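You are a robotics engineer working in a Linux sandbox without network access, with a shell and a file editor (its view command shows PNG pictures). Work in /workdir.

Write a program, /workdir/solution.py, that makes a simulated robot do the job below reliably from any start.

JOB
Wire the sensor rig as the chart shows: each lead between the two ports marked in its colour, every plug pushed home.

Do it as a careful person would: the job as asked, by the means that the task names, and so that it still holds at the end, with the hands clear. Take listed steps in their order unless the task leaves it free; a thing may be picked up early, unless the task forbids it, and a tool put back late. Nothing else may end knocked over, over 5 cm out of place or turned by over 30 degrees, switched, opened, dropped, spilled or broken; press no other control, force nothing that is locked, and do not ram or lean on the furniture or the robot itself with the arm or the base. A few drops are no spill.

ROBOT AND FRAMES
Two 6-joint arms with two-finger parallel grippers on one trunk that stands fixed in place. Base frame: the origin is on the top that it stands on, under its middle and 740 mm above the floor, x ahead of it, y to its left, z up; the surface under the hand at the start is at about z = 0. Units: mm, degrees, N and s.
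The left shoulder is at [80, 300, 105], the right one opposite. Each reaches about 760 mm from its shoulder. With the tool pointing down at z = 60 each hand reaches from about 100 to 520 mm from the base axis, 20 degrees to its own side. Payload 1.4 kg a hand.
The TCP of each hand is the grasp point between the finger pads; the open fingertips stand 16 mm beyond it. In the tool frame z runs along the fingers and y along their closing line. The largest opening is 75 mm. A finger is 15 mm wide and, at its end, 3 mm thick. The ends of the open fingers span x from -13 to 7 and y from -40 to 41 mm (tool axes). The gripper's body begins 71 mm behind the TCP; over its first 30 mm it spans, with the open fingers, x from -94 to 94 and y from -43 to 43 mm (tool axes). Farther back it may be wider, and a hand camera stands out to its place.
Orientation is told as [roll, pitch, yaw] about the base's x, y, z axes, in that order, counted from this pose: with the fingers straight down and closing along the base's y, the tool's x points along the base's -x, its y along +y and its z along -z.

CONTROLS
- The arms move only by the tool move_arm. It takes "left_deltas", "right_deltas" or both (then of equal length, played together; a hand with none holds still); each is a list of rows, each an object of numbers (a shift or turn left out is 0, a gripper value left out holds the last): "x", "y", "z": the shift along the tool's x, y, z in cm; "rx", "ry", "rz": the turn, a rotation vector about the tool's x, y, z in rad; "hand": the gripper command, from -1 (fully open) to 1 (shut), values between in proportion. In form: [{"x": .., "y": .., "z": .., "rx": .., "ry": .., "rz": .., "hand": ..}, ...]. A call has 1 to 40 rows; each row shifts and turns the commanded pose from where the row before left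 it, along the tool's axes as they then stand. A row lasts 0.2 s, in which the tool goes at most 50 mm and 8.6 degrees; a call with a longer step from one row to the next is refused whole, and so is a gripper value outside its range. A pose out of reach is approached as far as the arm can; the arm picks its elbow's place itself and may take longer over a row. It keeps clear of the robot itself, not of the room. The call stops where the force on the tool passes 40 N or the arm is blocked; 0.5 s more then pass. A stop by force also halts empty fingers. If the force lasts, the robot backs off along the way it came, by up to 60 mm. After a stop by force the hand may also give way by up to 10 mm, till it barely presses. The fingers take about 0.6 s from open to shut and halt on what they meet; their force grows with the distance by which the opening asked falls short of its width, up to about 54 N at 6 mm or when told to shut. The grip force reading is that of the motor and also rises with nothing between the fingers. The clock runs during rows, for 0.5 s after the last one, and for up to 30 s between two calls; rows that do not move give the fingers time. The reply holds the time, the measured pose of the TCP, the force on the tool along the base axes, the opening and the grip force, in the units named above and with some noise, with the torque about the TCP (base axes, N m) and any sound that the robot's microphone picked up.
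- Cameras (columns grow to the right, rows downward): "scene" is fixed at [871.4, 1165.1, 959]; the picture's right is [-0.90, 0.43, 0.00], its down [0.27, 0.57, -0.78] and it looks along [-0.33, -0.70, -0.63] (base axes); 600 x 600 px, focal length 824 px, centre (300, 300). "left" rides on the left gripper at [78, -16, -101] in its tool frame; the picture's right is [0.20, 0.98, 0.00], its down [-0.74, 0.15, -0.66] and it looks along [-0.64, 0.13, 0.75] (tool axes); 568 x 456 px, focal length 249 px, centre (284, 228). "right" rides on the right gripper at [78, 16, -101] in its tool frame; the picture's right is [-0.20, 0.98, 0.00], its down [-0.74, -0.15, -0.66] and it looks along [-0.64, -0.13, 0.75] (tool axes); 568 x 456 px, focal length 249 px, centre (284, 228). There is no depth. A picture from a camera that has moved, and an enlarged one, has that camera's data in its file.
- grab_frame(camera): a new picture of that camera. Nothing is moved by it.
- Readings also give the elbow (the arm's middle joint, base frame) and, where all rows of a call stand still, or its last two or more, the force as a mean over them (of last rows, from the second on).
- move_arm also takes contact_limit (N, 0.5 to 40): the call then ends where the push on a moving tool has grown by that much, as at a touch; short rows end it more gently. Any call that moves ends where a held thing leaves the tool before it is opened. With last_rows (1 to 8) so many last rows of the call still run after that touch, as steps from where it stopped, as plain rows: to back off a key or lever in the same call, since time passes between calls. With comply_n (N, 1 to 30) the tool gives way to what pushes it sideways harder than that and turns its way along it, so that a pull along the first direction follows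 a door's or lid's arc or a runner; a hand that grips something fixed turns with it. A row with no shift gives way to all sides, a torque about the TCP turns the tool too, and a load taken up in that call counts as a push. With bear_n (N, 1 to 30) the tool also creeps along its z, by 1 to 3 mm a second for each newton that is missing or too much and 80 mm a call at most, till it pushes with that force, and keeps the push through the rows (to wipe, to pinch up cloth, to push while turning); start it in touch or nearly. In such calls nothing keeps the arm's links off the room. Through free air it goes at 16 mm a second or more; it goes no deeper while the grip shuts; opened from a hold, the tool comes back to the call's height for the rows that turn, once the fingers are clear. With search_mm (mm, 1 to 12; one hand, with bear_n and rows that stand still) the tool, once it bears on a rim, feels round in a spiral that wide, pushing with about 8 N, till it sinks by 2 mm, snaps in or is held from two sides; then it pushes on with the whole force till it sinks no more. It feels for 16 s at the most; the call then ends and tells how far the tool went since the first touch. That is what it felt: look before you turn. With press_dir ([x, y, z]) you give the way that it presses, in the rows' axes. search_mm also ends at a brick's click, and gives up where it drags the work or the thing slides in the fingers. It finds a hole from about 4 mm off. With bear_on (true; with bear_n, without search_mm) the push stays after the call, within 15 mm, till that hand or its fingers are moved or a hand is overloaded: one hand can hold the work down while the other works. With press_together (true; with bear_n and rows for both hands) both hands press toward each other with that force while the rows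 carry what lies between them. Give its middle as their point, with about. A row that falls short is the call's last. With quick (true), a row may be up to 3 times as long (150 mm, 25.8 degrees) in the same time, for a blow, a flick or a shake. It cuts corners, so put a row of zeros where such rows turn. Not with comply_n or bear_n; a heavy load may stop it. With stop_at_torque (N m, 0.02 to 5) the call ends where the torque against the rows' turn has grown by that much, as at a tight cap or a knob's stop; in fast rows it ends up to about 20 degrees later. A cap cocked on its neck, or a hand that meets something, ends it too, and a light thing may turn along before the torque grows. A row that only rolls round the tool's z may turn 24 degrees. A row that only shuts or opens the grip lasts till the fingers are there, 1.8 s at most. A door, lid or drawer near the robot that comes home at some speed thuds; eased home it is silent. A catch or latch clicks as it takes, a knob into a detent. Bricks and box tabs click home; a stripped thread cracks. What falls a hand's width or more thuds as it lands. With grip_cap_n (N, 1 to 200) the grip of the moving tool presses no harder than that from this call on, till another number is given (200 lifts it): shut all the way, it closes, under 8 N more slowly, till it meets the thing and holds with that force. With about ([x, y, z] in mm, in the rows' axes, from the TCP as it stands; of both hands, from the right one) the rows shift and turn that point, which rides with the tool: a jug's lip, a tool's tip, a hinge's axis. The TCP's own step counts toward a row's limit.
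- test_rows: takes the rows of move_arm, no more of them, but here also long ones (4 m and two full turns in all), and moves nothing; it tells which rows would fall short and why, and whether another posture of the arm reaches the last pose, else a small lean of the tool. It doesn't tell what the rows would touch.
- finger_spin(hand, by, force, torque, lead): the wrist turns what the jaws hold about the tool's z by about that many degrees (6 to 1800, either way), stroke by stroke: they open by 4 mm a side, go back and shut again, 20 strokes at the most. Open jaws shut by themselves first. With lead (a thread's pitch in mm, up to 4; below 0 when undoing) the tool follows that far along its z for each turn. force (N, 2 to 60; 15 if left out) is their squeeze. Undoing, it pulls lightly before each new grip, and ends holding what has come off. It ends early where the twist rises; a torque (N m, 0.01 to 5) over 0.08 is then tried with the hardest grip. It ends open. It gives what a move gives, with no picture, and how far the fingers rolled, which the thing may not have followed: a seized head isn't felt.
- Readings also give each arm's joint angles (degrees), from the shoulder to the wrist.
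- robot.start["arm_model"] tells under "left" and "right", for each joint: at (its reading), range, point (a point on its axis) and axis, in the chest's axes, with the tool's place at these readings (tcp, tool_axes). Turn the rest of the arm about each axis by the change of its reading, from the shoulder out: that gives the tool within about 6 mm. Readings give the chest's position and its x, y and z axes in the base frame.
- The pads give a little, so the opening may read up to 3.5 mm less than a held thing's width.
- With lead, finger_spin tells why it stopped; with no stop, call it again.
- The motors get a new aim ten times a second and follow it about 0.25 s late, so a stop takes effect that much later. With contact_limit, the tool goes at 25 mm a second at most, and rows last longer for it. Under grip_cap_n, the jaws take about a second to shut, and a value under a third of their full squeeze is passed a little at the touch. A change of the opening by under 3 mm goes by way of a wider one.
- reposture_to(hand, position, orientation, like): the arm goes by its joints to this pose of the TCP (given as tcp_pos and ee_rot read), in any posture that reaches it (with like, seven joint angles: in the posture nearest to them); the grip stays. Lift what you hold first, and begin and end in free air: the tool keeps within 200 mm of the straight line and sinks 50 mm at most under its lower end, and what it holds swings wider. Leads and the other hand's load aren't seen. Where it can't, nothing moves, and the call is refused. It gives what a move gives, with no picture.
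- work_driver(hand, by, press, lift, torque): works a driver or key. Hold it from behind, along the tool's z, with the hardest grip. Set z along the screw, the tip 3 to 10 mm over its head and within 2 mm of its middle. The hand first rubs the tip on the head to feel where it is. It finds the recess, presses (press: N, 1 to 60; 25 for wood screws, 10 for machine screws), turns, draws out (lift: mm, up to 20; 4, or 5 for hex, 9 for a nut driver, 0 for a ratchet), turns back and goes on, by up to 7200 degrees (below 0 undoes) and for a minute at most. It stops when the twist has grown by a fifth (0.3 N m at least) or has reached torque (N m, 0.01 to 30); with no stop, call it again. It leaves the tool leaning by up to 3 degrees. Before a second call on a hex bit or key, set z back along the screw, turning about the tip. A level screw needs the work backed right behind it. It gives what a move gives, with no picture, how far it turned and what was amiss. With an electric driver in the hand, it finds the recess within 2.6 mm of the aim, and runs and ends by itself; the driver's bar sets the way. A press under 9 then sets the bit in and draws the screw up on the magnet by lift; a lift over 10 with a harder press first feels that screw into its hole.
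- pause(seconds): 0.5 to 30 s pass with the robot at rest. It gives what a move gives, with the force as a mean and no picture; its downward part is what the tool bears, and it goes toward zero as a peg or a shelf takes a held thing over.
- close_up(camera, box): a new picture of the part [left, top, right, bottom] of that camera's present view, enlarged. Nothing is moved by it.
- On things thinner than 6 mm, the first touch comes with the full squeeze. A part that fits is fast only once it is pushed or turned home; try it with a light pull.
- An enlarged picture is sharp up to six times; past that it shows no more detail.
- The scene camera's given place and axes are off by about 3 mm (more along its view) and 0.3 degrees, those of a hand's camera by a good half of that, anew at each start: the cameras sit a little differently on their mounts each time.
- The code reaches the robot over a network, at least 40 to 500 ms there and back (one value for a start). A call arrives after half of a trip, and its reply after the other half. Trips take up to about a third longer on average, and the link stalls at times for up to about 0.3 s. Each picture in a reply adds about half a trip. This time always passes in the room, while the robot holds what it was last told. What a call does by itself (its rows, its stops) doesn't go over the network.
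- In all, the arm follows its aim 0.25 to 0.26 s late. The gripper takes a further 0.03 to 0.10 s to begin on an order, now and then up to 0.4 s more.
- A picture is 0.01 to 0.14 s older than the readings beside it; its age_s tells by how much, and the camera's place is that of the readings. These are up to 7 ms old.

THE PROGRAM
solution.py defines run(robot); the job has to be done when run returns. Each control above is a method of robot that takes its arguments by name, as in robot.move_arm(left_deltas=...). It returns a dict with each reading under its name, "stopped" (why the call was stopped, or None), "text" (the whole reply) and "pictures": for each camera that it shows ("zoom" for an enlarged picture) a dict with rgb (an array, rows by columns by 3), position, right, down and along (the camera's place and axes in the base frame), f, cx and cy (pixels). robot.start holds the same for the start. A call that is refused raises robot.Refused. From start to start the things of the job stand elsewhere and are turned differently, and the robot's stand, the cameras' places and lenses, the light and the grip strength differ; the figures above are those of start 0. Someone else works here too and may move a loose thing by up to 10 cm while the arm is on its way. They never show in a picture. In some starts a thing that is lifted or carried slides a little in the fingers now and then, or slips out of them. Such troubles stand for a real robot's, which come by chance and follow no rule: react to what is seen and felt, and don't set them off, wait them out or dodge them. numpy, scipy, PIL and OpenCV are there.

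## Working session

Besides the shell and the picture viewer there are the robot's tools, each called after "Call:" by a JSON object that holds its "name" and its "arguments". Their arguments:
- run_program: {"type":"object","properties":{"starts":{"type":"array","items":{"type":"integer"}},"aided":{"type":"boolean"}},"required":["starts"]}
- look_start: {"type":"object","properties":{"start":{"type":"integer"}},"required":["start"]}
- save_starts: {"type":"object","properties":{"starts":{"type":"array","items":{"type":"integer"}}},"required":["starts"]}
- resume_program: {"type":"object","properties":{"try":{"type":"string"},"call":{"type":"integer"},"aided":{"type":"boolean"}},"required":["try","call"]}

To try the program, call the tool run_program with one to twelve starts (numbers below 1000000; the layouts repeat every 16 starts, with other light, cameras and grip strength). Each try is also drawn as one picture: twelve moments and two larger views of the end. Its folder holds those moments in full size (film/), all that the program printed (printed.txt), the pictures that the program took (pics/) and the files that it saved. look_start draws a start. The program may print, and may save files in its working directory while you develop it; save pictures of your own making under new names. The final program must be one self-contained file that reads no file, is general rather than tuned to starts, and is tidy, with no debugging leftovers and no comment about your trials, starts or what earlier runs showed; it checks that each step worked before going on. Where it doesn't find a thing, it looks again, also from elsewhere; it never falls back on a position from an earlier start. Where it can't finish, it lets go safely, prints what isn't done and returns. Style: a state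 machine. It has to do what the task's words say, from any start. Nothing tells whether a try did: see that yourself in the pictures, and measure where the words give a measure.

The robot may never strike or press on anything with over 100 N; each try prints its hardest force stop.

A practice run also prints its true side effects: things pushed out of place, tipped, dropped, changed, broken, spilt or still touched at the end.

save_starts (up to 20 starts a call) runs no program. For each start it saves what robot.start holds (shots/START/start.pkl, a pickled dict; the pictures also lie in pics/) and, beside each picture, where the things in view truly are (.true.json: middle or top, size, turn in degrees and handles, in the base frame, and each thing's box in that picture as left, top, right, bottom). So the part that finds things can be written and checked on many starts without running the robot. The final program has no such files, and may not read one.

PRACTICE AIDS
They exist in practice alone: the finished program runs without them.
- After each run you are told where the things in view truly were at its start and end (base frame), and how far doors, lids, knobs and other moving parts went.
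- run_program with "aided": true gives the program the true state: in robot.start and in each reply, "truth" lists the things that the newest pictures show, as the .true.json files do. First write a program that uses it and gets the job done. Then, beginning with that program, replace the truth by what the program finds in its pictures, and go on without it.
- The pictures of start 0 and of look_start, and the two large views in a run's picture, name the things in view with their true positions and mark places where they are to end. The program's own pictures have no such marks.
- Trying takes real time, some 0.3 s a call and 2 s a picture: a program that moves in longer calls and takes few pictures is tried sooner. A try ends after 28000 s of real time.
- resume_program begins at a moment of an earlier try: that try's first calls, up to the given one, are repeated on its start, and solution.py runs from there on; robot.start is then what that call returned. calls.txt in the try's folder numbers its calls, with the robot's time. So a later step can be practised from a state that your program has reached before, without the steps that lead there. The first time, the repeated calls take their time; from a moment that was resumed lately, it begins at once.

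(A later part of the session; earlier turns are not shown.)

```bash
cd /workdir; cat src/6_job.py
```

```text
# -------------------------------------------------------------------- the job

CARRY_HEIGHT = 190.0
FIRM, LIGHT = 60.0, 1.0
# The torque (N mm) with which a turn begins, and the most that it may take.
FIRST_TORQUE, MOST_TORQUE = 50.0, 170.0
# How stiffly the arm pushes sideways (N/mm), and how far the pushing hand lags behind its reading.
SIDE_STIFFNESS, HAND_LAG = 0.17, 2.5
UPRIGHT, STEEPEST = (-10.0, 19.0), 102.0
# The joint angles through which the right arm is put away.
PARKING = [(25, -20, 105, 75, 90, 0), (25, -35, 85, 15, 90, 0), (25, -18, 45, -10, 90, 0)]
# Places to look at, in turn, for a plug that the scene camera doesn't show.
SEARCH_PLACES = np.array([(-260, -90, 0), (-270, 60, 0), (250, -90, 0), (260, 60, 0), (-90, -170, 0),
                          (60, -150, 0), (-70, 20, 0), (80, 20, 0), (-420, -20, 0), (400, 20, 0),
                          (-260, -240, 0)], float)
# Views of the rig for the calibration: (x of the aim, slew, tilt).
CALIBRATION_VIEWS = [(90, -60, -25), (100, -15, 5), (60, 55, -10), (-70, 70, -25), (-110, 20, 0), (-60, -45, -10)]
# Each try at a port: the side from which the tip sweeps cables away first, and a shift toward the camera.
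APPROACHES = [(None, 0.0), (90, 0.0), (-90, 3.0), (180, -3.0), (0, 0.0)]
SEATING_FORCE = 24.0


class Job:
    """The state machine: each state is a method that returns the next state."""

    def __init__(self, robot):
        self.robot, self.sounds = robot, []
        self.arm = Arm(robot, "left", self.sounds)
        self.eyes = Eyes(robot, self.arm)
        self.room = Room(self.arm)
        self.wiring = {}
        self.colour = self.port = self.plug = self.held = self.hint = None
        self.setbacks, self.refused = {}, {}
        self.blockings = self.misses = self.stalls = 0

    def run(self):
        state = self.prepare
        while state is not None:
            state = self.step(state)

    def step(self, state):
        try:
            return state()
        except Blocked:
            self.blockings += 1
            return self.back_off if self.blockings < 40 else self.give_up

    # helpers

    @property
    def kind(self):
        return PORT_KINDS[self.port]

    @property
    def tether(self):
        """Where the lead's other end is plugged in, if it is."""
        ports = [port for port in self.wiring[self.colour] if port in self.room.standing]
        return PORTS[ports[0]] if ports else None

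    def heard(self, sound):
        return any(sound in words for words in self.sounds)

    def open_ports(self):
        return [(colour, port) for colour, ports in self.wiring.items()
                for port in ports if port not in self.room.standing]

    def setback(self, state):
        """Go on with `state`, unless this lead has used up its tries for now."""
        self.setbacks[self.colour] = self.setbacks.get(self.colour, 0) + 1
        return state if self.setbacks[self.colour] % 12 else self.put_aside

    def go(self, T, height=CARRY_HEIGHT, **options):
        self.arm.trim = np.zeros(3)
        self.arm.follow(self.room.route(T, height), **options)

    def hover(self, grasp):
        near = separation(grasp.above, self.arm.tool())[0] < 90
        self.go(grasp.above, grasp.above[2, 3] + 25 if near else CARRY_HEIGHT, rest=1, opening=grasp.opening)

    def same_side(self, T):
        """Whether the hand can get to this pose without passing over the rig."""
        way = np.linspace(self.arm.tool()[:3, 3], T[:3, 3], 10) * [1, 1, 0]
        return box_distance(way, PLATE).min() > 10

    def visit(self, target, **wishes):
        pose = self.room.viewpoint(np.asarray(target, float), **wishes)
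        if pose is not None:
            self.go(pose, CARRY_HEIGHT if self.room.standing else min(150.0, pose[2, 3]), rest=1)
        return pose is not None

    def paint(self, view):
        """Where the lead's paint shows; UNSURE where the chart or the rig could mislead."""
        mask = paint_map(view.rgb, self.colour)
        sheet = corners(np.array([[*-CHART_HALF - 6, 0], [*CHART_HALF + 6, 1]]))
        others = [apply(self.room.chart, sheet)]
        if self.colour == "red":
            others.append(corners(AMPLIFIER + [[-3], [3]]))
        for port, colour in self.room.standing.items():
            if colour == self.colour:
                others.append(PORTS[port] + corners(np.array([(-11, -11, -2), (11, 11, BODY + SLEEVE)])))
        for points in others:
            mask[hull_mask(view, points) & (mask > 0)] = UNSURE
        return mask

    def holding(self):
        kind = self.kind
        return kind.thickness - 3.5 < self.arm.opening < kind.width + 3.0

    def see_held(self, spread, ahead=0.0):
        """Measure how the plug sits in the hand; returns the view, or None if the plug isn't there."""
        if not self.holding():
            return None
        aim = apply(self.arm.tool() @ self.held, [(self.kind.tip + ahead) / 2 - 8, 0, 0])
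        view = self.eyes.look_at(self.arm.side, aim, 30 + (self.kind.tip + ahead) / 2)
        fit = fit_held_plug(view, paint_map(view.rgb, self.colour, 10), self.kind, self.arm.tool(),
                            self.held, np.array(spread))
        if fit.quality < 0.4:
            return None
        self.held = fit.pose
        return view

    def next_for_held(self):
        """The state that suits the way the plug sits in the hand."""
        angle = plug_angle(self.held)
        if self.upright():
            return self.line_up
        return self.turn if 0 < angle < STEEPEST else self.lay_down

    def upright(self, leeway=0.0):
        """Whether the held plug is near enough to the fingers' direction; a stiff one may be less so."""
        return UPRIGHT[0] - leeway < plug_angle(self.held) < UPRIGHT[1] + leeway + 6 * min(self.stalls, 3)

    # states: getting to know the place

    def prepare(self):
        """Stretch the right arm straight up, out of the way."""
        spare = Arm(self.robot, "right", self.sounds)
        stops = np.vstack([spare.chain.start, PARKING])
        try:
            spare.follow([q for start, end in zip(stops, stops[1:]) for q in np.linspace(start, end, 14)[1:]])
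        except Blocked:
            print("The right arm could not be parked.")
        return self.find_rig

    def find_rig(self):
        arm = self.arm
        for (out, tilt), facing in product(((220, -10), (190, -6), (300, -18)), (-35.0, -55.0, -10.0, 25.0)):
            T = frame(tool_axes(facing + 180, tilt), arm.foot() + out * heading(facing) + 180 * UP)
            up = arm.raised(arm.tool(), 150.0)
            arm.follow([up] + arm.swing(up, arm.joints(T), 150.0), rest=1, opening=FULL_OPENING)
            view = self.eyes.look(arm.side)
            for rig in rig_guesses(view):
                rough = view.moved(invert(rig) @ view.pose)
                pixels = find_ports(rough, 22.0)
                if len(pixels) >= 4:
                    pixels = find_ports(refit_camera(rough, pixels), 6.0)
                if len(pixels) >= 7:
                    arm.anchor(invert(rig))
                    arm.learn(view, pixels)
                    return self.calibrate
        print("Not done: the rig was not found.")
        return None

    def calibrate(self):
        """Look at the ports from several postures, to learn where the hand truly is."""
        for x, slew, tilt in CALIBRATION_VIEWS:
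            if self.visit((x, 0, TOP), distance=190, slew=slew, tilt=tilt):
                view = self.eyes.look(self.arm.side)
                pixels = find_ports(view, 16.0)
                if len(pixels) >= 4:
                    pixels = find_ports(refit_camera(view, pixels), 3.0)
                if len(pixels) >= 5:
                    self.arm.learn(view, pixels)
        if len(self.arm.sightings) < 30:
            print("Not done: the rig's ports were not seen well enough.")
            return None
        return self.study_chart

    def study_chart(self):
        self.visit(SEARCH_PLACES[-1])
        view = self.eyes.look_at("scene", np.zeros(3), 190)
        pixels = find_ports(view, 20.0)
        if len(pixels) >= 5:
            self.eyes.scene_pose = refit_camera(view, pixels, 6.0).pose
        for slew in (None, -30, 0, -60, 30, -15):
            middle = (chart_pose(CHART_GUESS) if self.room.chart is None else self.room.chart)[:3, 3]
            if slew is None or self.visit(middle, distance=380, slew=slew, tilt=-65):
                view = self.eyes.look_at("scene" if slew is None else self.arm.side, middle, 330)
                sheet = find_chart(view)
                if sheet is not None:
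                    self.room.chart, self.wiring = sheet, read_chart(view, sheet) or {}
                if self.wiring:
                    return self.choose
        print("Not done: the chart could not be read.")
        return None

    # states: one plug

    def choose(self):
        """Take up the next open port: a lead's second end first, then lead by lead."""
        todo = [(colour, port) for colour, port in self.open_ports() if self.setbacks.get(colour, 0) < 36]
        if not todo:
            return self.finish
        self.colour, self.port = min(todo, key=lambda entry: (
            self.setbacks.get(entry[0], 0) // 12,
            not any(port in self.room.standing for port in self.wiring[entry[0]]),
            ORDER.index(entry[0])))
        self.refused = {"grasp": [], "wall": [], "place": []}
        return self.search

    def loose_plugs(self, camera, view):
        """Each loose plug of the lead's colour that the view shows, measured in an enlarged view."""
        spots = thick_spots(view, self.paint(view), self.kind)
        spots = [spot for spot in spots if box_distance(spot, PLATE) < 380 and spot[1] < 330]
        if self.hint is not None:
            spots.sort(key=lambda spot: np.linalg.norm(spot - self.hint) > 60)
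        for spot in spots[:4]:
            close = self.eyes.look_at(camera, spot, 50)
            fit = fit_loose_plug(close, self.paint(close), self.kind, spot)
            if fit.quality > 0.5:
                yield fit.pose

    def views_for_search(self):
        hint = self.hint if self.hint is not None else self.tether
        if self.hint is not None and self.visit(self.hint):
            yield self.arm.side, self.eyes.look(self.arm.side)
        yield "scene", self.eyes.look_at("scene", np.array([0.0, -40.0, 0.0]), 370)
        hint = PORTS[self.wiring[self.colour]].mean(0) if hint is None else hint
        for place in sorted(SEARCH_PLACES, key=lambda place: np.linalg.norm(place - hint)):
            if self.visit(place):
                yield self.arm.side, self.eyes.look(self.arm.side)

    def search(self):
        hinted = self.hint is not None
        for camera, view in self.views_for_search():
            best = None
            for plug in self.loose_plugs(camera, view):
                grasp = self.room.grasp(plug, self.kind, self.refused["grasp"])
                if grasp is None:
                    continue
                # The farther plug goes first: the other one then swings round toward the robot.
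                cost = grasp.cost - 1.2 * np.linalg.norm(plug[:3, 3] - self.arm.foot())
                if best is None or cost < best[0]:
                    best = cost, plug
                if self.tether is not None or hinted:
                    break
            if best is not None:
                self.plug, self.hint = best[1], None
                if self.tether is None:
                    self.port = min(self.wiring[self.colour],
                                    key=lambda port: np.linalg.norm(PORTS[port] - self.plug[:3, 3]))
                return self.pick
        return self.put_aside

    def pick(self):
        arm, kind = self.arm, self.kind
        grasp = self.room.grasp(self.plug, kind, self.refused["grasp"])
        if grasp is None:
            return self.setback(self.search)
        self.hint = self.plug[:3, 3]
        for _ in range(3):
            self.hover(grasp)
            view = self.eyes.look_at(arm.side, self.plug[:3, 3], 52)
            fit = fit_loose_plug(view, self.paint(view), kind, self.plug[:3, 3])
            previous, self.plug = grasp, fit.pose
            grasp = fit.quality > 0.45 and self.room.grasp(self.plug, kind, self.refused["grasp"],
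                                                           clutter(view, self.plug, kind), grasp.pose)
            if not grasp:
                return self.setback(self.search)
            distance, angle = separation(previous.pose, grasp.pose)
            if distance < 25 and angle < 25:
                break
        else:
            self.hover(grasp)
        self.refused["grasp"].append(grasp.pose)
        path = arm.straight(arm.goal, between(grasp.above, grasp.pose, [0.5])[0])
        arm.follow(path + arm.straight(path[-1], grasp.pose, 8.0), rest=1, opening=grasp.opening)
        arm.settle(1.5, 1)
        held = invert(arm.tool()) @ self.plug
        arm.grip(0.0, FIRM)
        if self.holding():
            self.held, self.misses, self.stalls = self.squared(held), 0, 0
            arm.line(grasp.above, 25.0, rest=1)
            if self.holding() and (not 0 < plug_angle(self.held) < STEEPEST or self.see_held((1.5, 2, 1, 1))):
                self.refused["grasp"].pop()
                self.hint = None
                return self.next_for_held()
            arm.line(shifted(grasp.pose, 5 * UP), 25.0)
        self.held = None
        arm.grip(grasp.opening)
        arm.line(grasp.above)
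        return self.setback(self.search)

    def squared(self, held):
        """The plug's pose once the pads have lined it up between them."""
        across = self.kind is USB and self.arm.opening < (USB.width + USB.thickness) / 2 - 1
        return frame(euler("YX", plug_angle(held) - 90, 90 * across), held[:3, 3] * [1, 0, 1])

    def lay_down(self):
        """Lay the plug where it can be taken with the camera's side toward its tip."""
        arm = self.arm
        pose = self.room.lay_down(self.held, self.kind, self.tether, self.refused["place"], self.eyes.free_table)
        if pose is not None:
            self.hint = (pose @ self.held)[:3, 3]
            self.refused["place"].append(self.hint)
            self.go(shifted(pose, 15 * UP), 90.0 if self.same_side(pose) else CARRY_HEIGHT)
            arm.line(pose, 8.0)
        plug = arm.tool() @ self.held
        self.plug, self.held = frame(euler("Z", azimuth(plug[:3, 0])), plug[:3, 3] * [1, 1, 0] + 6 * UP), None
        arm.grip(self.kind.width + 14)
        arm.line(shifted(arm.tool(arm.goal), 50 * UP))
        return self.setback(self.pick)

    def turn(self):
        """Push the plug's tip against a wall in a light grip, so that it swings toward upright."""
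        arm, angle = self.arm, plug_angle(self.held)
        stroke = self.room.stroke(self.held, self.kind, self.tether, self.refused["wall"])
        if stroke is None:
            return self.lay_down
        if separation(stroke.outside, arm.tool())[0] < 60:
            arm.line(stroke.outside)
        else:
            self.go(stroke.outside, 110.0 if self.same_side(stroke.outside) else CARRY_HEIGHT)
        arm.line(stroke.poses[0], 20.0, rest=1)
        arm.settle(2.5)
        if not self.holding():
            return self.lost
        arm.grip(0.0, LIGHT)
        turned = self.push_over(stroke)
        arm.grip(0.0, FIRM)
        self.held = placed(euler("Y", min(turned - angle, 0)), stroke.pivot, stroke.pivot) @ self.held
        arm.line(shifted(stroke.outside, 10 * UP), 25.0, rest=1)
        if self.see_held((14, 4, 4, 1)) is None:
            return self.lost
        if self.upright() or plug_angle(self.held) < angle - 20:
            return self.next_for_held()
        self.stalls += 1
        self.refused["wall"].append(stroke.site)
        return self.setback(self.next_for_held())

    def push_over(self, stroke):
        """Push harder and harder until the stroke's end is reached; returns the plug's likely angle."""
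        arm, lever = self.arm, np.linalg.norm(stroke.tip - stroke.pivot)
        path, force = list(arm.joints(stroke.poses)), FIRST_TORQUE / lever
        leans = np.array([share * arm.leaning(q, stroke.push, stroke.tip) for share, q in zip((0, 1, 1, 1, 1), path)])
        for _ in range(5):
            arm.follow(path, 6.0, rest=1, lean=force * leans)
            gap = (stroke.contact - apply(arm.tool(), stroke.pivot)) @ stroke.push + HAND_LAG
            lack = gap - lever * np.sin(np.radians(LAST_LEAN))
            if lack < 2.5 or force * lever >= MOST_TORQUE:
                break
            path, leans, force = path[-1:], leans[-1:], force + SIDE_STIFFNESS * (lack + 1)
        return np.degrees(np.arcsin(np.clip(gap / lever, 0, 1)) - np.arcsin(arm.tool()[2, 0]))

    def lost(self):
        """The plug has left the grip, or sits in it so that it can't be made out."""
        if self.arm.opening > 2.0:
            return self.lay_down
        self.hint, self.held = self.arm.tool()[:3, 3] * [1, 1, 0], None
        self.arm.grip(30.0, FIRM)
        return self.setback(self.search)

    def line_up(self):
        """Hold the plug upright over its port, and correct its place by what the hand camera sees."""
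        arm, kind, port = self.arm, self.kind, self.port
        home = self.room.seating(self.held, kind, port)
        if home is None or self.misses >= len(APPROACHES) or self.misses and overhang(self.held) < 8:
            return self.setback(self.lay_down)
        hover = shifted(home, (kind.tip + 14) * UP)
        if separation(arm.tool(), hover)[0] < 40 + kind.tip and self.misses:
            arm.line(hover, 20.0, rest=1)
        else:
            self.go(hover, rest=1)
        view = self.see_held((5, 3, 2, 0.7), 16)
        if view is None:
            return self.lost
        if not self.upright(6.0):
            return self.setback(self.next_for_held())
        home = self.room.seating(self.held, kind, port)
        if home is None or overhang(self.held) < 2:
            return self.setback(self.lay_down)
        for place, likeness in port_sightings(view, port, 6.0)[:1]:
            sight, offset = unit(place - view.pose[:3, 3]), place - PORTS[port]
            home = shifted(home, (offset - sight * (offset @ sight)) * (likeness > 0.6))
        side, ahead = APPROACHES[self.misses]
        facing = azimuth(home[:3, 0])
        over = shifted(home, (kind.tip + 3) * UP + ahead * heading(facing))
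        stops = [] if side is None else [shifted(over, out * heading(facing + side) + up * UP)
                                         for out, up in ((14, 6), (14, -1), (-7, -1))]
        path = [arm.goal]
        for stop in stops + [over]:
            path += arm.straight(path[-1], stop, 8.0)
        arm.follow(path[1:], 8.0)
        arm.settle(1.0)
        return self.push

    def push(self):
        """Feel the plug into the port and press until it snaps home."""
        arm = self.arm

        def inside():
            return apply(arm.tool() @ self.held, tip_of(self.kind))[2] < TOP - 4.5

        self.sounds.clear()
        if not arm.seek(SEATING_FORCE, 5.0):
            arm.press(12.0 if inside() and not self.heard("snap") else 1.0)
        if inside() and not self.heard("snap"):
            arm.press(SEATING_FORCE + 4)
        if self.heard("snap") and not self.heard("pop"):
            return self.release
        self.misses += 1
        arm.line(shifted(arm.tool(), (self.kind.tip + 10) * UP), 15.0)
        return self.line_up

    def release(self):
        arm = self.arm
        arm.grip(arm.opening + 14)
        arm.line(shifted(arm.tool(arm.goal), 70 * UP), 30.0)
        self.room.standing[self.port] = self.colour
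        self.held = self.hint = None
        return self.choose

    def back_off(self):
        """Get clear after a stop, and take the work up again."""
        arm = self.arm
        try:
            ways = shifted(arm.tool(), 40 * UP + np.vstack([np.zeros(3), 30 * heading(np.arange(0, 360, 45))]))
            arm.line(ways[np.argmax(np.minimum(self.room.clearance(ways, arm.opening), 15))], 20.0)
            arm.follow(arm.straight(arm.goal, arm.tool(arm.raised(arm.tool(), 120.0, 400.0))))
        except Blocked:
            arm.reposture(arm.tool(arm.raised(frame(tool_axes(self.room.inward(arm.tool()[:3, 3]), -15.0),
                                                    arm.tool()[:3, 3]), CARRY_HEIGHT, 300.0)))
        if not self.wiring:
            return self.find_rig if not arm.sightings else self.study_chart
        if self.held is None:
            arm.grip(30.0, FIRM)
            return self.setback(self.search)
        arm.grip(0.0, FIRM)
        return self.lost if self.see_held((20, 7, 6, 1)) is None else self.setback(self.next_for_held())

    def put_aside(self):
        """Leave this lead for now, with the hand empty."""
        self.setbacks[self.colour] = (self.setbacks.get(self.colour, 0) + 11) // 12 * 12 or 12
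        if self.held is not None:
            self.lay_down()
        self.hint = None
        return self.choose

    def finish(self):
        self.visit(SEARCH_PLACES[-1])
        return self.report

    def give_up(self):
        try:
            self.arm.grip(FULL_OPENING / 2)
        except Blocked:
            print("The hand could not be opened.")
        return self.report

    def report(self):
        for colour, port in self.open_ports():
            print(f"Not done: the {colour} plug is not home in port {port + 1}.")
        return None


ORDER = ["red", "green", "yellow", "orange", "blue", "purple"]


def run(robot):
    Job(robot).run()
```

```bash
cd /workdir; cat src/3_plug.py
```

```text
# ---------------------------------------------------------- plugs in pictures
# A plug's pose has its origin in the body's middle, x toward the tip, y across the width.

Fit = namedtuple("Fit", "pose quality")

# The place between the pads where a plug is taken, in the tool's frame.
PINCH = np.array([-4.0, 0.0, 11.0])
FINGERTIP = np.array([(-13.0, 0.0, 16.0), (7.0, 0.0, 16.0)])
# Points on a plug's axis before and behind its body: only the cable's end shows the paint.
BEYOND_ENDS = np.array([[(end * x, 0.0, 0.0) for x in range(18, 29, 2)] for end in (1, -1)])


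def plug_parts(kind):
    """Points whose convex hulls are the body, the cable's sleeve and the metal tip."""
    def ring(x, radius):
        return heading(np.arange(0, 360, 15.0))[:, [2, 0, 1]] * radius + [x, 0, 0]

    ends, metal = (BODY / 2, BODY / 2 + kind.tip), np.array(kind.rim) / 2 - 1
    if kind is USB:
        ball = unit([v for v in product((0, 1, 2), repeat=3) if max(v) == 2])
        corner = np.array([BODY, kind.width, kind.thickness]) / 2 - 1.9 + 1.7 * ball
        body = np.vstack([corner * signs for signs in product((-1, 1), repeat=3)])
        tip = np.array(list(product(ends, (-metal[1], metal[1]), (-metal[0], metal[0]))))
    else:
        body = np.vstack([ring(end * (BODY / 2 - 0.1 - inset), kind.width / 2 - 0.75 + inset)
                          for end in (-1, 1) for inset in (0, 0.6)])
        tip = np.vstack([ring(x, metal[0]) for x in ends])
    return body, np.vstack([ring(-BODY / 2, 3.6), ring(-BODY / 2 - SLEEVE, 2.3)]), tip


PARTS = {kind: plug_parts(kind) for kind in (USB, SYNC, POWER, JACK)}


def tip_of(kind):
    return np.array([BODY / 2 + kind.tip, 0.0, 0.0])


def seated(port, spin=0.0):
    """The pose of a plug that is home in its port."""
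    return frame(euler("ZY", spin, 90.0), PORTS[port] + UP * BODY / 2)


def plug_angle(held):
    """How far a held plug points from the fingers' direction toward the camera's side."""
    return float(np.degrees(np.arctan2(held[0, 0], held[2, 0])))


def overhang(held):
    """How far a held plug's body stands out beyond the fingertips."""
    return BODY / 2 - apply(invert(held), FINGERTIP)[:, 0].max()


def outline(view, pose, kind):
    """Points of the plug's model on the paint's outline, and the outward directions in the picture."""
    hulls = []
    for part in PARTS[kind]:
        pixels = view.project(apply(pose, part)).astype(np.float32)
        order = cv2.convexHull(pixels, returnPoints=False)[:, 0]
        hulls.append((part[np.r_[order, order[0]]], pixels[np.r_[order, order[0]]]))
    if apply(invert(pose), view.pose[:3, 3])[0] < BODY / 2:
        hulls.pop()
    scale, points, normals = view.scale(pose[:3, 3]), [], []
    for loop, pixels in hulls[:2]:
        sides = np.diff(pixels, axis=0)
        walked = np.r_[0, np.cumsum(np.linalg.norm(sides, axis=1) + 1e-6)]
        marks = np.arange(0, walked[-1], 1.3 * scale)
        side = np.searchsorted(walked, marks, "right") - 1
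        share = ((marks - walked[side]) / np.diff(walked)[side])[:, None]
        free = np.array([all(cv2.pointPolygonTest(other, place, True) < -0.8 * scale
                             for _, other in hulls if other is not pixels)
                         for place in (pixels[side] + share * sides[side]).tolist()])
        points.append((loop[side] + share * (loop[side + 1] - loop[side]))[free])
        normals.append(unit(sides[side][:, ::-1] * [1, -1] + 1e-9)[free])
    return np.vstack(points), np.vstack(normals)


def edge_offsets(view, mask, pixels, normals, reach):
    """How far along each normal the paint ends, in pixels; NaN where it doesn't within reach."""
    reach, band = int(np.ceil(reach)), 4
    steps = np.arange(-reach - band, reach + band + 1)
    lines = pixels[:, None] + steps[None, :, None] * normals[:, None]
    total = np.cumsum(at_pixels(mask, lines), 1)
    drop = (2 * total[:, band:-band] - total[:, :-2 * band] - total[:, 2 * band:]) / band
    best = np.argmax(drop - 0.2 * abs(steps[band:-band]) / reach, 1)
    change = np.sum(np.diff(at_pixels(view.shades, lines), axis=1) ** 2, -1)
    middles = steps[:-1] + 0.5
    offsets = steps[band + best] + 0.5
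    for _ in range(2):
        weights = change * np.exp(-0.5 * ((middles - offsets[:, None]) / 1.5) ** 2) + 1e-9
        offsets = weights @ middles / weights.sum(1)
    return np.where(drop[np.arange(len(best)), best] > 0.6, offsets, np.nan)


def fit_outline(view, mask, kind, expected, spread, start=(0, 0, 0, 0, 0, 0)):
    """Fit the plug's outline to the paint, with its pose within about `spread` of `expected`."""
    x, quality = np.array(start, float), 0.0
    for reach in (4.0, 2.5, 1.2, 0.7):
        pose = expected @ nudge(x)
        if not view.shows(pose[:3, 3]) or view.local(pose[:3, 3])[2] < 60:
            return Fit(pose, 0.0)
        points, normals = outline(view, pose, kind)
        scale, pixels = view.scale(pose[:3, 3]), view.project(apply(pose, points))
        offsets = edge_offsets(view, mask, pixels, normals, max(reach * scale, 2))
        found = np.isfinite(offsets)
        if found.sum() < 12:
            return Fit(pose, 0.0)
        hidden = ~found & (at_pixels(mask, pixels) == UNSURE)
        levels, noise = (np.sum(pixels * normals, 1) + offsets)[found], max(0.14 * reach * scale, 0.7)

        def misses(y):
            off = np.sum(view.project(apply(expected @ nudge(y), points[found])) * normals[found], 1) - levels
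            return np.r_[np.sign(off) * np.sqrt(np.log1p((off / noise) ** 2)), 2.5 * y / spread]

        result = least_squares(misses, x, x_scale=[1, 1, 1, 4, 3, 3], max_nfev=8, ftol=1e-3)
        x, quality = result.x, np.sum(abs(result.fun[:-6]) < 1.4) / (len(points) - 0.6 * hidden.sum())
    pose = expected @ nudge(x)
    ahead, behind = at_pixels(mask, view.project(apply(pose, BEYOND_ENDS))).mean(1)
    return Fit(pose, quality * (1.0 if behind > ahead + 0.1 else 0.5))


def hull_mask(view, points, grow=0):
    """The pixels that the convex hull of these points covers."""
    mask = np.zeros(view.rgb.shape[:2], np.uint8)
    ahead = points[view.local(points)[:, 2] > 20]
    if len(ahead) > 2:
        hull = cv2.convexHull(np.clip(view.project(ahead), -2e4, 2e4).astype(np.int32))
        cv2.fillConvexPoly(mask, hull, 1)
        if grow >= 1:
            cv2.polylines(mask, [hull], True, 1, 2 * int(grow))
    return mask > 0


def support(points):
    """The height of the table or the rig under these points."""
    heights = np.zeros(np.shape(points)[:-1])
    for low, high in BLOCKS:
        over = np.all((points[..., :2] > low[:2]) & (points[..., :2] < high[:2]), -1)
        heights = np.maximum(heights, over * high[2])
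    return heights


def resting_places(view, pixel, lift):
    """Where a thing seen at this pixel may be, if its middle is `lift` above what it lies on."""
    low = view.on_level(pixel, min(support(view.on_level(pixel, lift)), PLATE[1, 2]) + lift)
    on_top = view.on_level(pixel, TOP + lift)
    sight = np.linspace(on_top, low, 12)
    if support(on_top) < TOP:
        return [low]
    return [on_top] if np.any(sight[:, 2] < support(sight)) else [low, on_top]


def lowered(view, pose, kind):
    """The pose moved along the line of sight to the nearest place where the plug rests on something."""
    shares = np.arange(-0.3, 0.12, 0.002)
    shifts = shares[:, None] * (pose[:3, 3] - view.pose[:3, 3])
    points = apply(pose, np.vstack([part[::3] for part in PARTS[kind]])) + shifts[:, None]
    sunk = np.max([-points[..., 2]] + [-1.5 - box_distance(points, block) for block in BLOCKS[:-1]]
                  + [-box_distance(points, PLATE)], 0).max(-1) > 0
    landings = np.nonzero(sunk[1:] & ~sunk[:-1])[0]
    return shifted(pose, shifts[landings[np.argmin(abs(shares[landings]))]]) if len(landings) else pose


def thick_spots(view, mask, kind):
    """Places where the paint is as thick as a plug's body, the most plug-like first."""
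    mask = cv2.morphologyEx((mask > UNSURE).astype(np.uint8), cv2.MORPH_CLOSE, np.ones((2, 2), np.uint8))
    depth = cv2.GaussianBlur(cv2.distanceTransform(mask, cv2.DIST_L2, 5), (0, 0), 1.0)
    spots = []
    for pixel, radius in peaks(depth, 1.4, 3):
        place = resting_places(view, pixel, kind.thickness / 2)[0]
        radius = (radius + 0.2) / view.scale(place)
        if 2.9 < radius < 1.1 * kind.width and all(np.linalg.norm(place - p) > 22 for _, p in spots):
            spots.append((abs(np.log(radius / (0.45 * kind.width))), place))
    return [place for _, place in sorted(spots, key=lambda spot: spot[0])]


def lying_poses(view, mask, kind, near):
    """The best poses for a plug that lies flat near this place, one for each way round."""
    image, grid = view.flat(frame(p=near), (48, 48), 1.0, mask.astype(np.float32))
    x, y = np.meshgrid(*[np.arange(-30.0, 31.0)] * 2)
    ranked = []
    for facing in np.arange(0, 360, 10.0):
        along, across = np.moveaxis(np.stack([x, y], -1) @ euler("Z", facing)[:2, :2], -1, 0)
        outside = np.maximum(abs(along) - BODY / 2, abs(across) - kind.width / 2)
        sleeve = (abs(along + BODY / 2 + SLEEVE / 2) <= SLEEVE / 2 + 2) & (abs(across) < 3.5)
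        pattern = np.where(sleeve | (outside < 0), 1.0, -0.7 * ((outside > 1.5) & (outside < 8)))
        scores = cv2.matchTemplate(image, pattern.astype(np.float32), cv2.TM_CCORR)
        _, score, _, (column, row) = cv2.minMaxLoc(scores)
        ranked.append((score, facing, grid[row + 30, column + 30]))
    ranked.sort(key=lambda entry: -entry[0])
    reverse = next(entry for entry in ranked if abs(wrap(entry[1] - ranked[0][1])) > 120)
    return [frame(euler("Z", facing), middle) for _, facing, place in (ranked[0], reverse)
            for middle in resting_places(view, view.project(place), kind.thickness / 2)]


def fit_loose_plug(view, mask, kind, near):
    """The pose of a loose plug near this place: lying flat, or else on its edge or leaning."""
    def best(*fits):
        return max(fits, key=lambda fit: fit.quality)

    flat, rolls = lying_poses(view, mask, kind, near), 1.0 if kind is USB else 0.01
    spread = np.array([30, 30, 1.2, 5 * rolls, 3, 30])
    fit = best(*(fit_outline(view, mask, kind, pose, spread) for pose in flat))
    if kind is USB and fit.quality < 0.85:
        edge = frame(euler("X", 90.0), UP * (kind.width - kind.thickness) / 2)
        fit = best(fit, *(fit_outline(view, mask, kind, pose @ edge, spread[[0, 2, 1, 3, 5, 4]]) for pose in flat))
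    if fit.quality < 0.75:
        spread = np.array([30, 30, 20, 80 * rolls, 40, 30])
        leans = [(0, 35), (0, -35)] + [(45, 0), (-45, 0)] * (kind is USB)
        other = best(*(fit_outline(view, mask, kind, pose, spread, [0, 0, 0, roll, pitch, 0])
                       for pose in flat for roll, pitch in leans))
        if other.quality > fit.quality + 0.1:
            return Fit(lowered(view, other.pose, kind), other.quality)
    return fit


def clutter(view, plug, kind):
    """Points of cables and of other plugs close beside this plug."""
    mask = view.labels > BARE
    for part in (*PARTS[kind], BEYOND_ENDS[1] - [8, 0, 0]):
        mask &= ~hull_mask(view, apply(plug, part), (1.5 + 3 * (len(part) < 8)) * view.scale(plug[:3, 3]))
    image, grid = view.flat(frame(p=plug[:3, 3]), (44, 44), 2.0, mask.astype(np.float32))
    return grid[image > 0.5]


def contrast(view, direction, blur):
    """How sharply the picture changes along this direction, from 0 to 1."""
    shades = cv2.GaussianBlur(np.log(view.shades + 10), (0, 0), blur)
    slope = sum(cv2.Sobel(shades, cv2.CV_32F, *order) * part / 8 for order, part in zip(((1, 0), (0, 1)), direction))
    step = 2.5 * blur * np.linalg.norm(slope, axis=-1)
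    return step / (step + 0.3)


def plug_edges(kind, on_edge):
    """Edges of a plug that is seen from its z side, as rows of points.

    Each end of a part gives its near and its far rim; then come the parts' flanks.
    """
    order = slice(None, None, -1 if on_edge else 1)
    body = np.array([kind.width, kind.thickness])[order] / 2 - 0.4
    metal = np.array(kind.rim[::-1])[order] / 2 - 1
    end, tip, flat = BODY / 2 - 0.4, BODY / 2 + kind.tip, kind is USB

    def rims(x, half, across, flat):
        across = np.array(across)
        rise = half[1] * (1.0 if flat else np.sqrt(1 - across ** 2))
        return [np.stack(np.broadcast_arrays(x, half[0] * across, side * rise), -1) for side in (1, -1)]

    def flanks(xs, halves, rise):
        return [np.linspace(*np.c_[xs, np.multiply(side, halves), [side * rise * flat] * 2], 6) for side in (-1, 1)]

    middle, sides = np.linspace(-0.6, 0.7, 6), np.outer((-1, 1), np.array([0.55, 0.65, 0.75]) + 0.17 * flat).ravel()
    ends = (rims(tip - 0.2, metal * (1.0 if flat else 0.5), middle, flat) + rims(end, body, sides, flat)
            + rims(-end, body, (-0.7, -0.6, 0.6, 0.68, 0.76, 0.84), flat) + rims(-end, body, middle, flat)
            + rims(-BODY / 2 - SLEEVE, (2.4, 2.4), middle, False))
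    return np.array(ends + flanks((tip - 2, tip - 0.5 * kind.tip), [metal[0]] * 2, metal[1])
                    + flanks((13, 8), [body[0] + 0.3] * 2, body[1] - 1.3) + flanks((-19, -24), (3.1, 2.4), 0)
                    + [np.linspace((-12, 0, body[1]), (10, 0, body[1]), 6)])


def fit_held_plug(view, mask, kind, tool, expected, spread):
    """The held plug's pose in the tool's frame, from the edges of its parts.

    It may differ from the expected pose by about `spread`: in its angle, along its axis,
    across it and toward a finger.  The quality is how much of it shows the paint.
    """
    on_edge = abs(expected[1, 1]) < 0.7
    roll = frame(euler("X", 90.0 * on_edge))
    expected, camera = expected @ invert(roll), apply(invert(tool), view.pose[:3, 3])
    edges = plug_edges(kind, on_edge) * [1, 1, np.sign(apply(invert(expected), camera)[2])]
    middle, ahead = view.project(apply(tool @ expected, [(0, 0, 0), (5, 0, 0)]))
    along, scale = unit(ahead - middle), view.scale(apply(tool, PINCH))
    nose = np.array([BODY / 2, 0, 0])
    sight = unit(apply(expected, nose) - camera)
    moves = np.array([unit(np.cross([0, 1, 0], sight)), sight, [0, 1, 0]])

    def poses_of(x):
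        return placed(euler("Y", x[:, 0]) @ expected[:3, :3], nose, apply(expected, nose) + x[:, 1:] @ moves)

    def judge(x, blur):
        poses = poses_of(x)
        world = tool @ poses
        pixels = view.project(np.einsum("nij,kmj->knmi", world[:, :3, :3], edges, optimize=True) + world[:, None, :3, 3])
        before = np.sum((camera - poses[:, :3, 3]) * poses[:, :3, 0], -1)[:, None, None]
        tip, front, rear = (np.where(shows, pixels[far], pixels[far - 1]) for shows, far in (
            (before > tip_of(kind)[0], 1), (before > BODY / 2, 3), (before < -BODY / 2, 5)))
        ends, sides = contrast(view, along, blur), contrast(view, along[::-1] * [1, -1], blur)
        soft, step = cv2.GaussianBlur(mask, (0, 0), blur), 2 * blur * along
        terms = [(10, ends, tip), (10, ends, front), (8, ends, rear), (8, ends, pixels[6]), (10, ends, pixels[8]),
                 (8, soft, front - step), (-8, soft, front + step), (4, soft, rear + step), (-4, soft, rear - step),
                 (6, soft, pixels[16])] + [(5, sides, flank) for flank in pixels[10:16]]
        shift = (poses[:, :3, 3] - expected[:3, 3]) @ expected[:3, :3]
        strays = np.c_[x[:, 0], shift[:, [0, 2, 1]]] / spread
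        return (sum(weight * at_pixels(image, places).mean(-1) for weight, image, places in terms)
                - 0.5 * np.sum(strays ** 2, -1)), at_pixels(mask, pixels[16]).mean(-1)

    random = np.random.default_rng(0)
    x = random.normal(size=(8000, 4)) * [1.3 * spread[0], spread[1] + 0.3 * spread[0], spread[2], spread[3]]
    for blur, kept in ((1.0, 150), (0.6, 80), (0.35, 40), (0.22, 25), (0.16, 15)):
        scores, paint = judge(x, max(blur * scale, 0.8))
        best = np.argsort(-scores)[:kept]
        pose, quality = poses_of(x[best[:10]].mean(0, keepdims=True))[0], paint[best[0]]
        x = x[random.choice(best, 2500)] + random.normal(size=(2500, 4)) * blur * [3, 0.6, 2.5, 0.5]
    return Fit(pose @ roll, quality)
```

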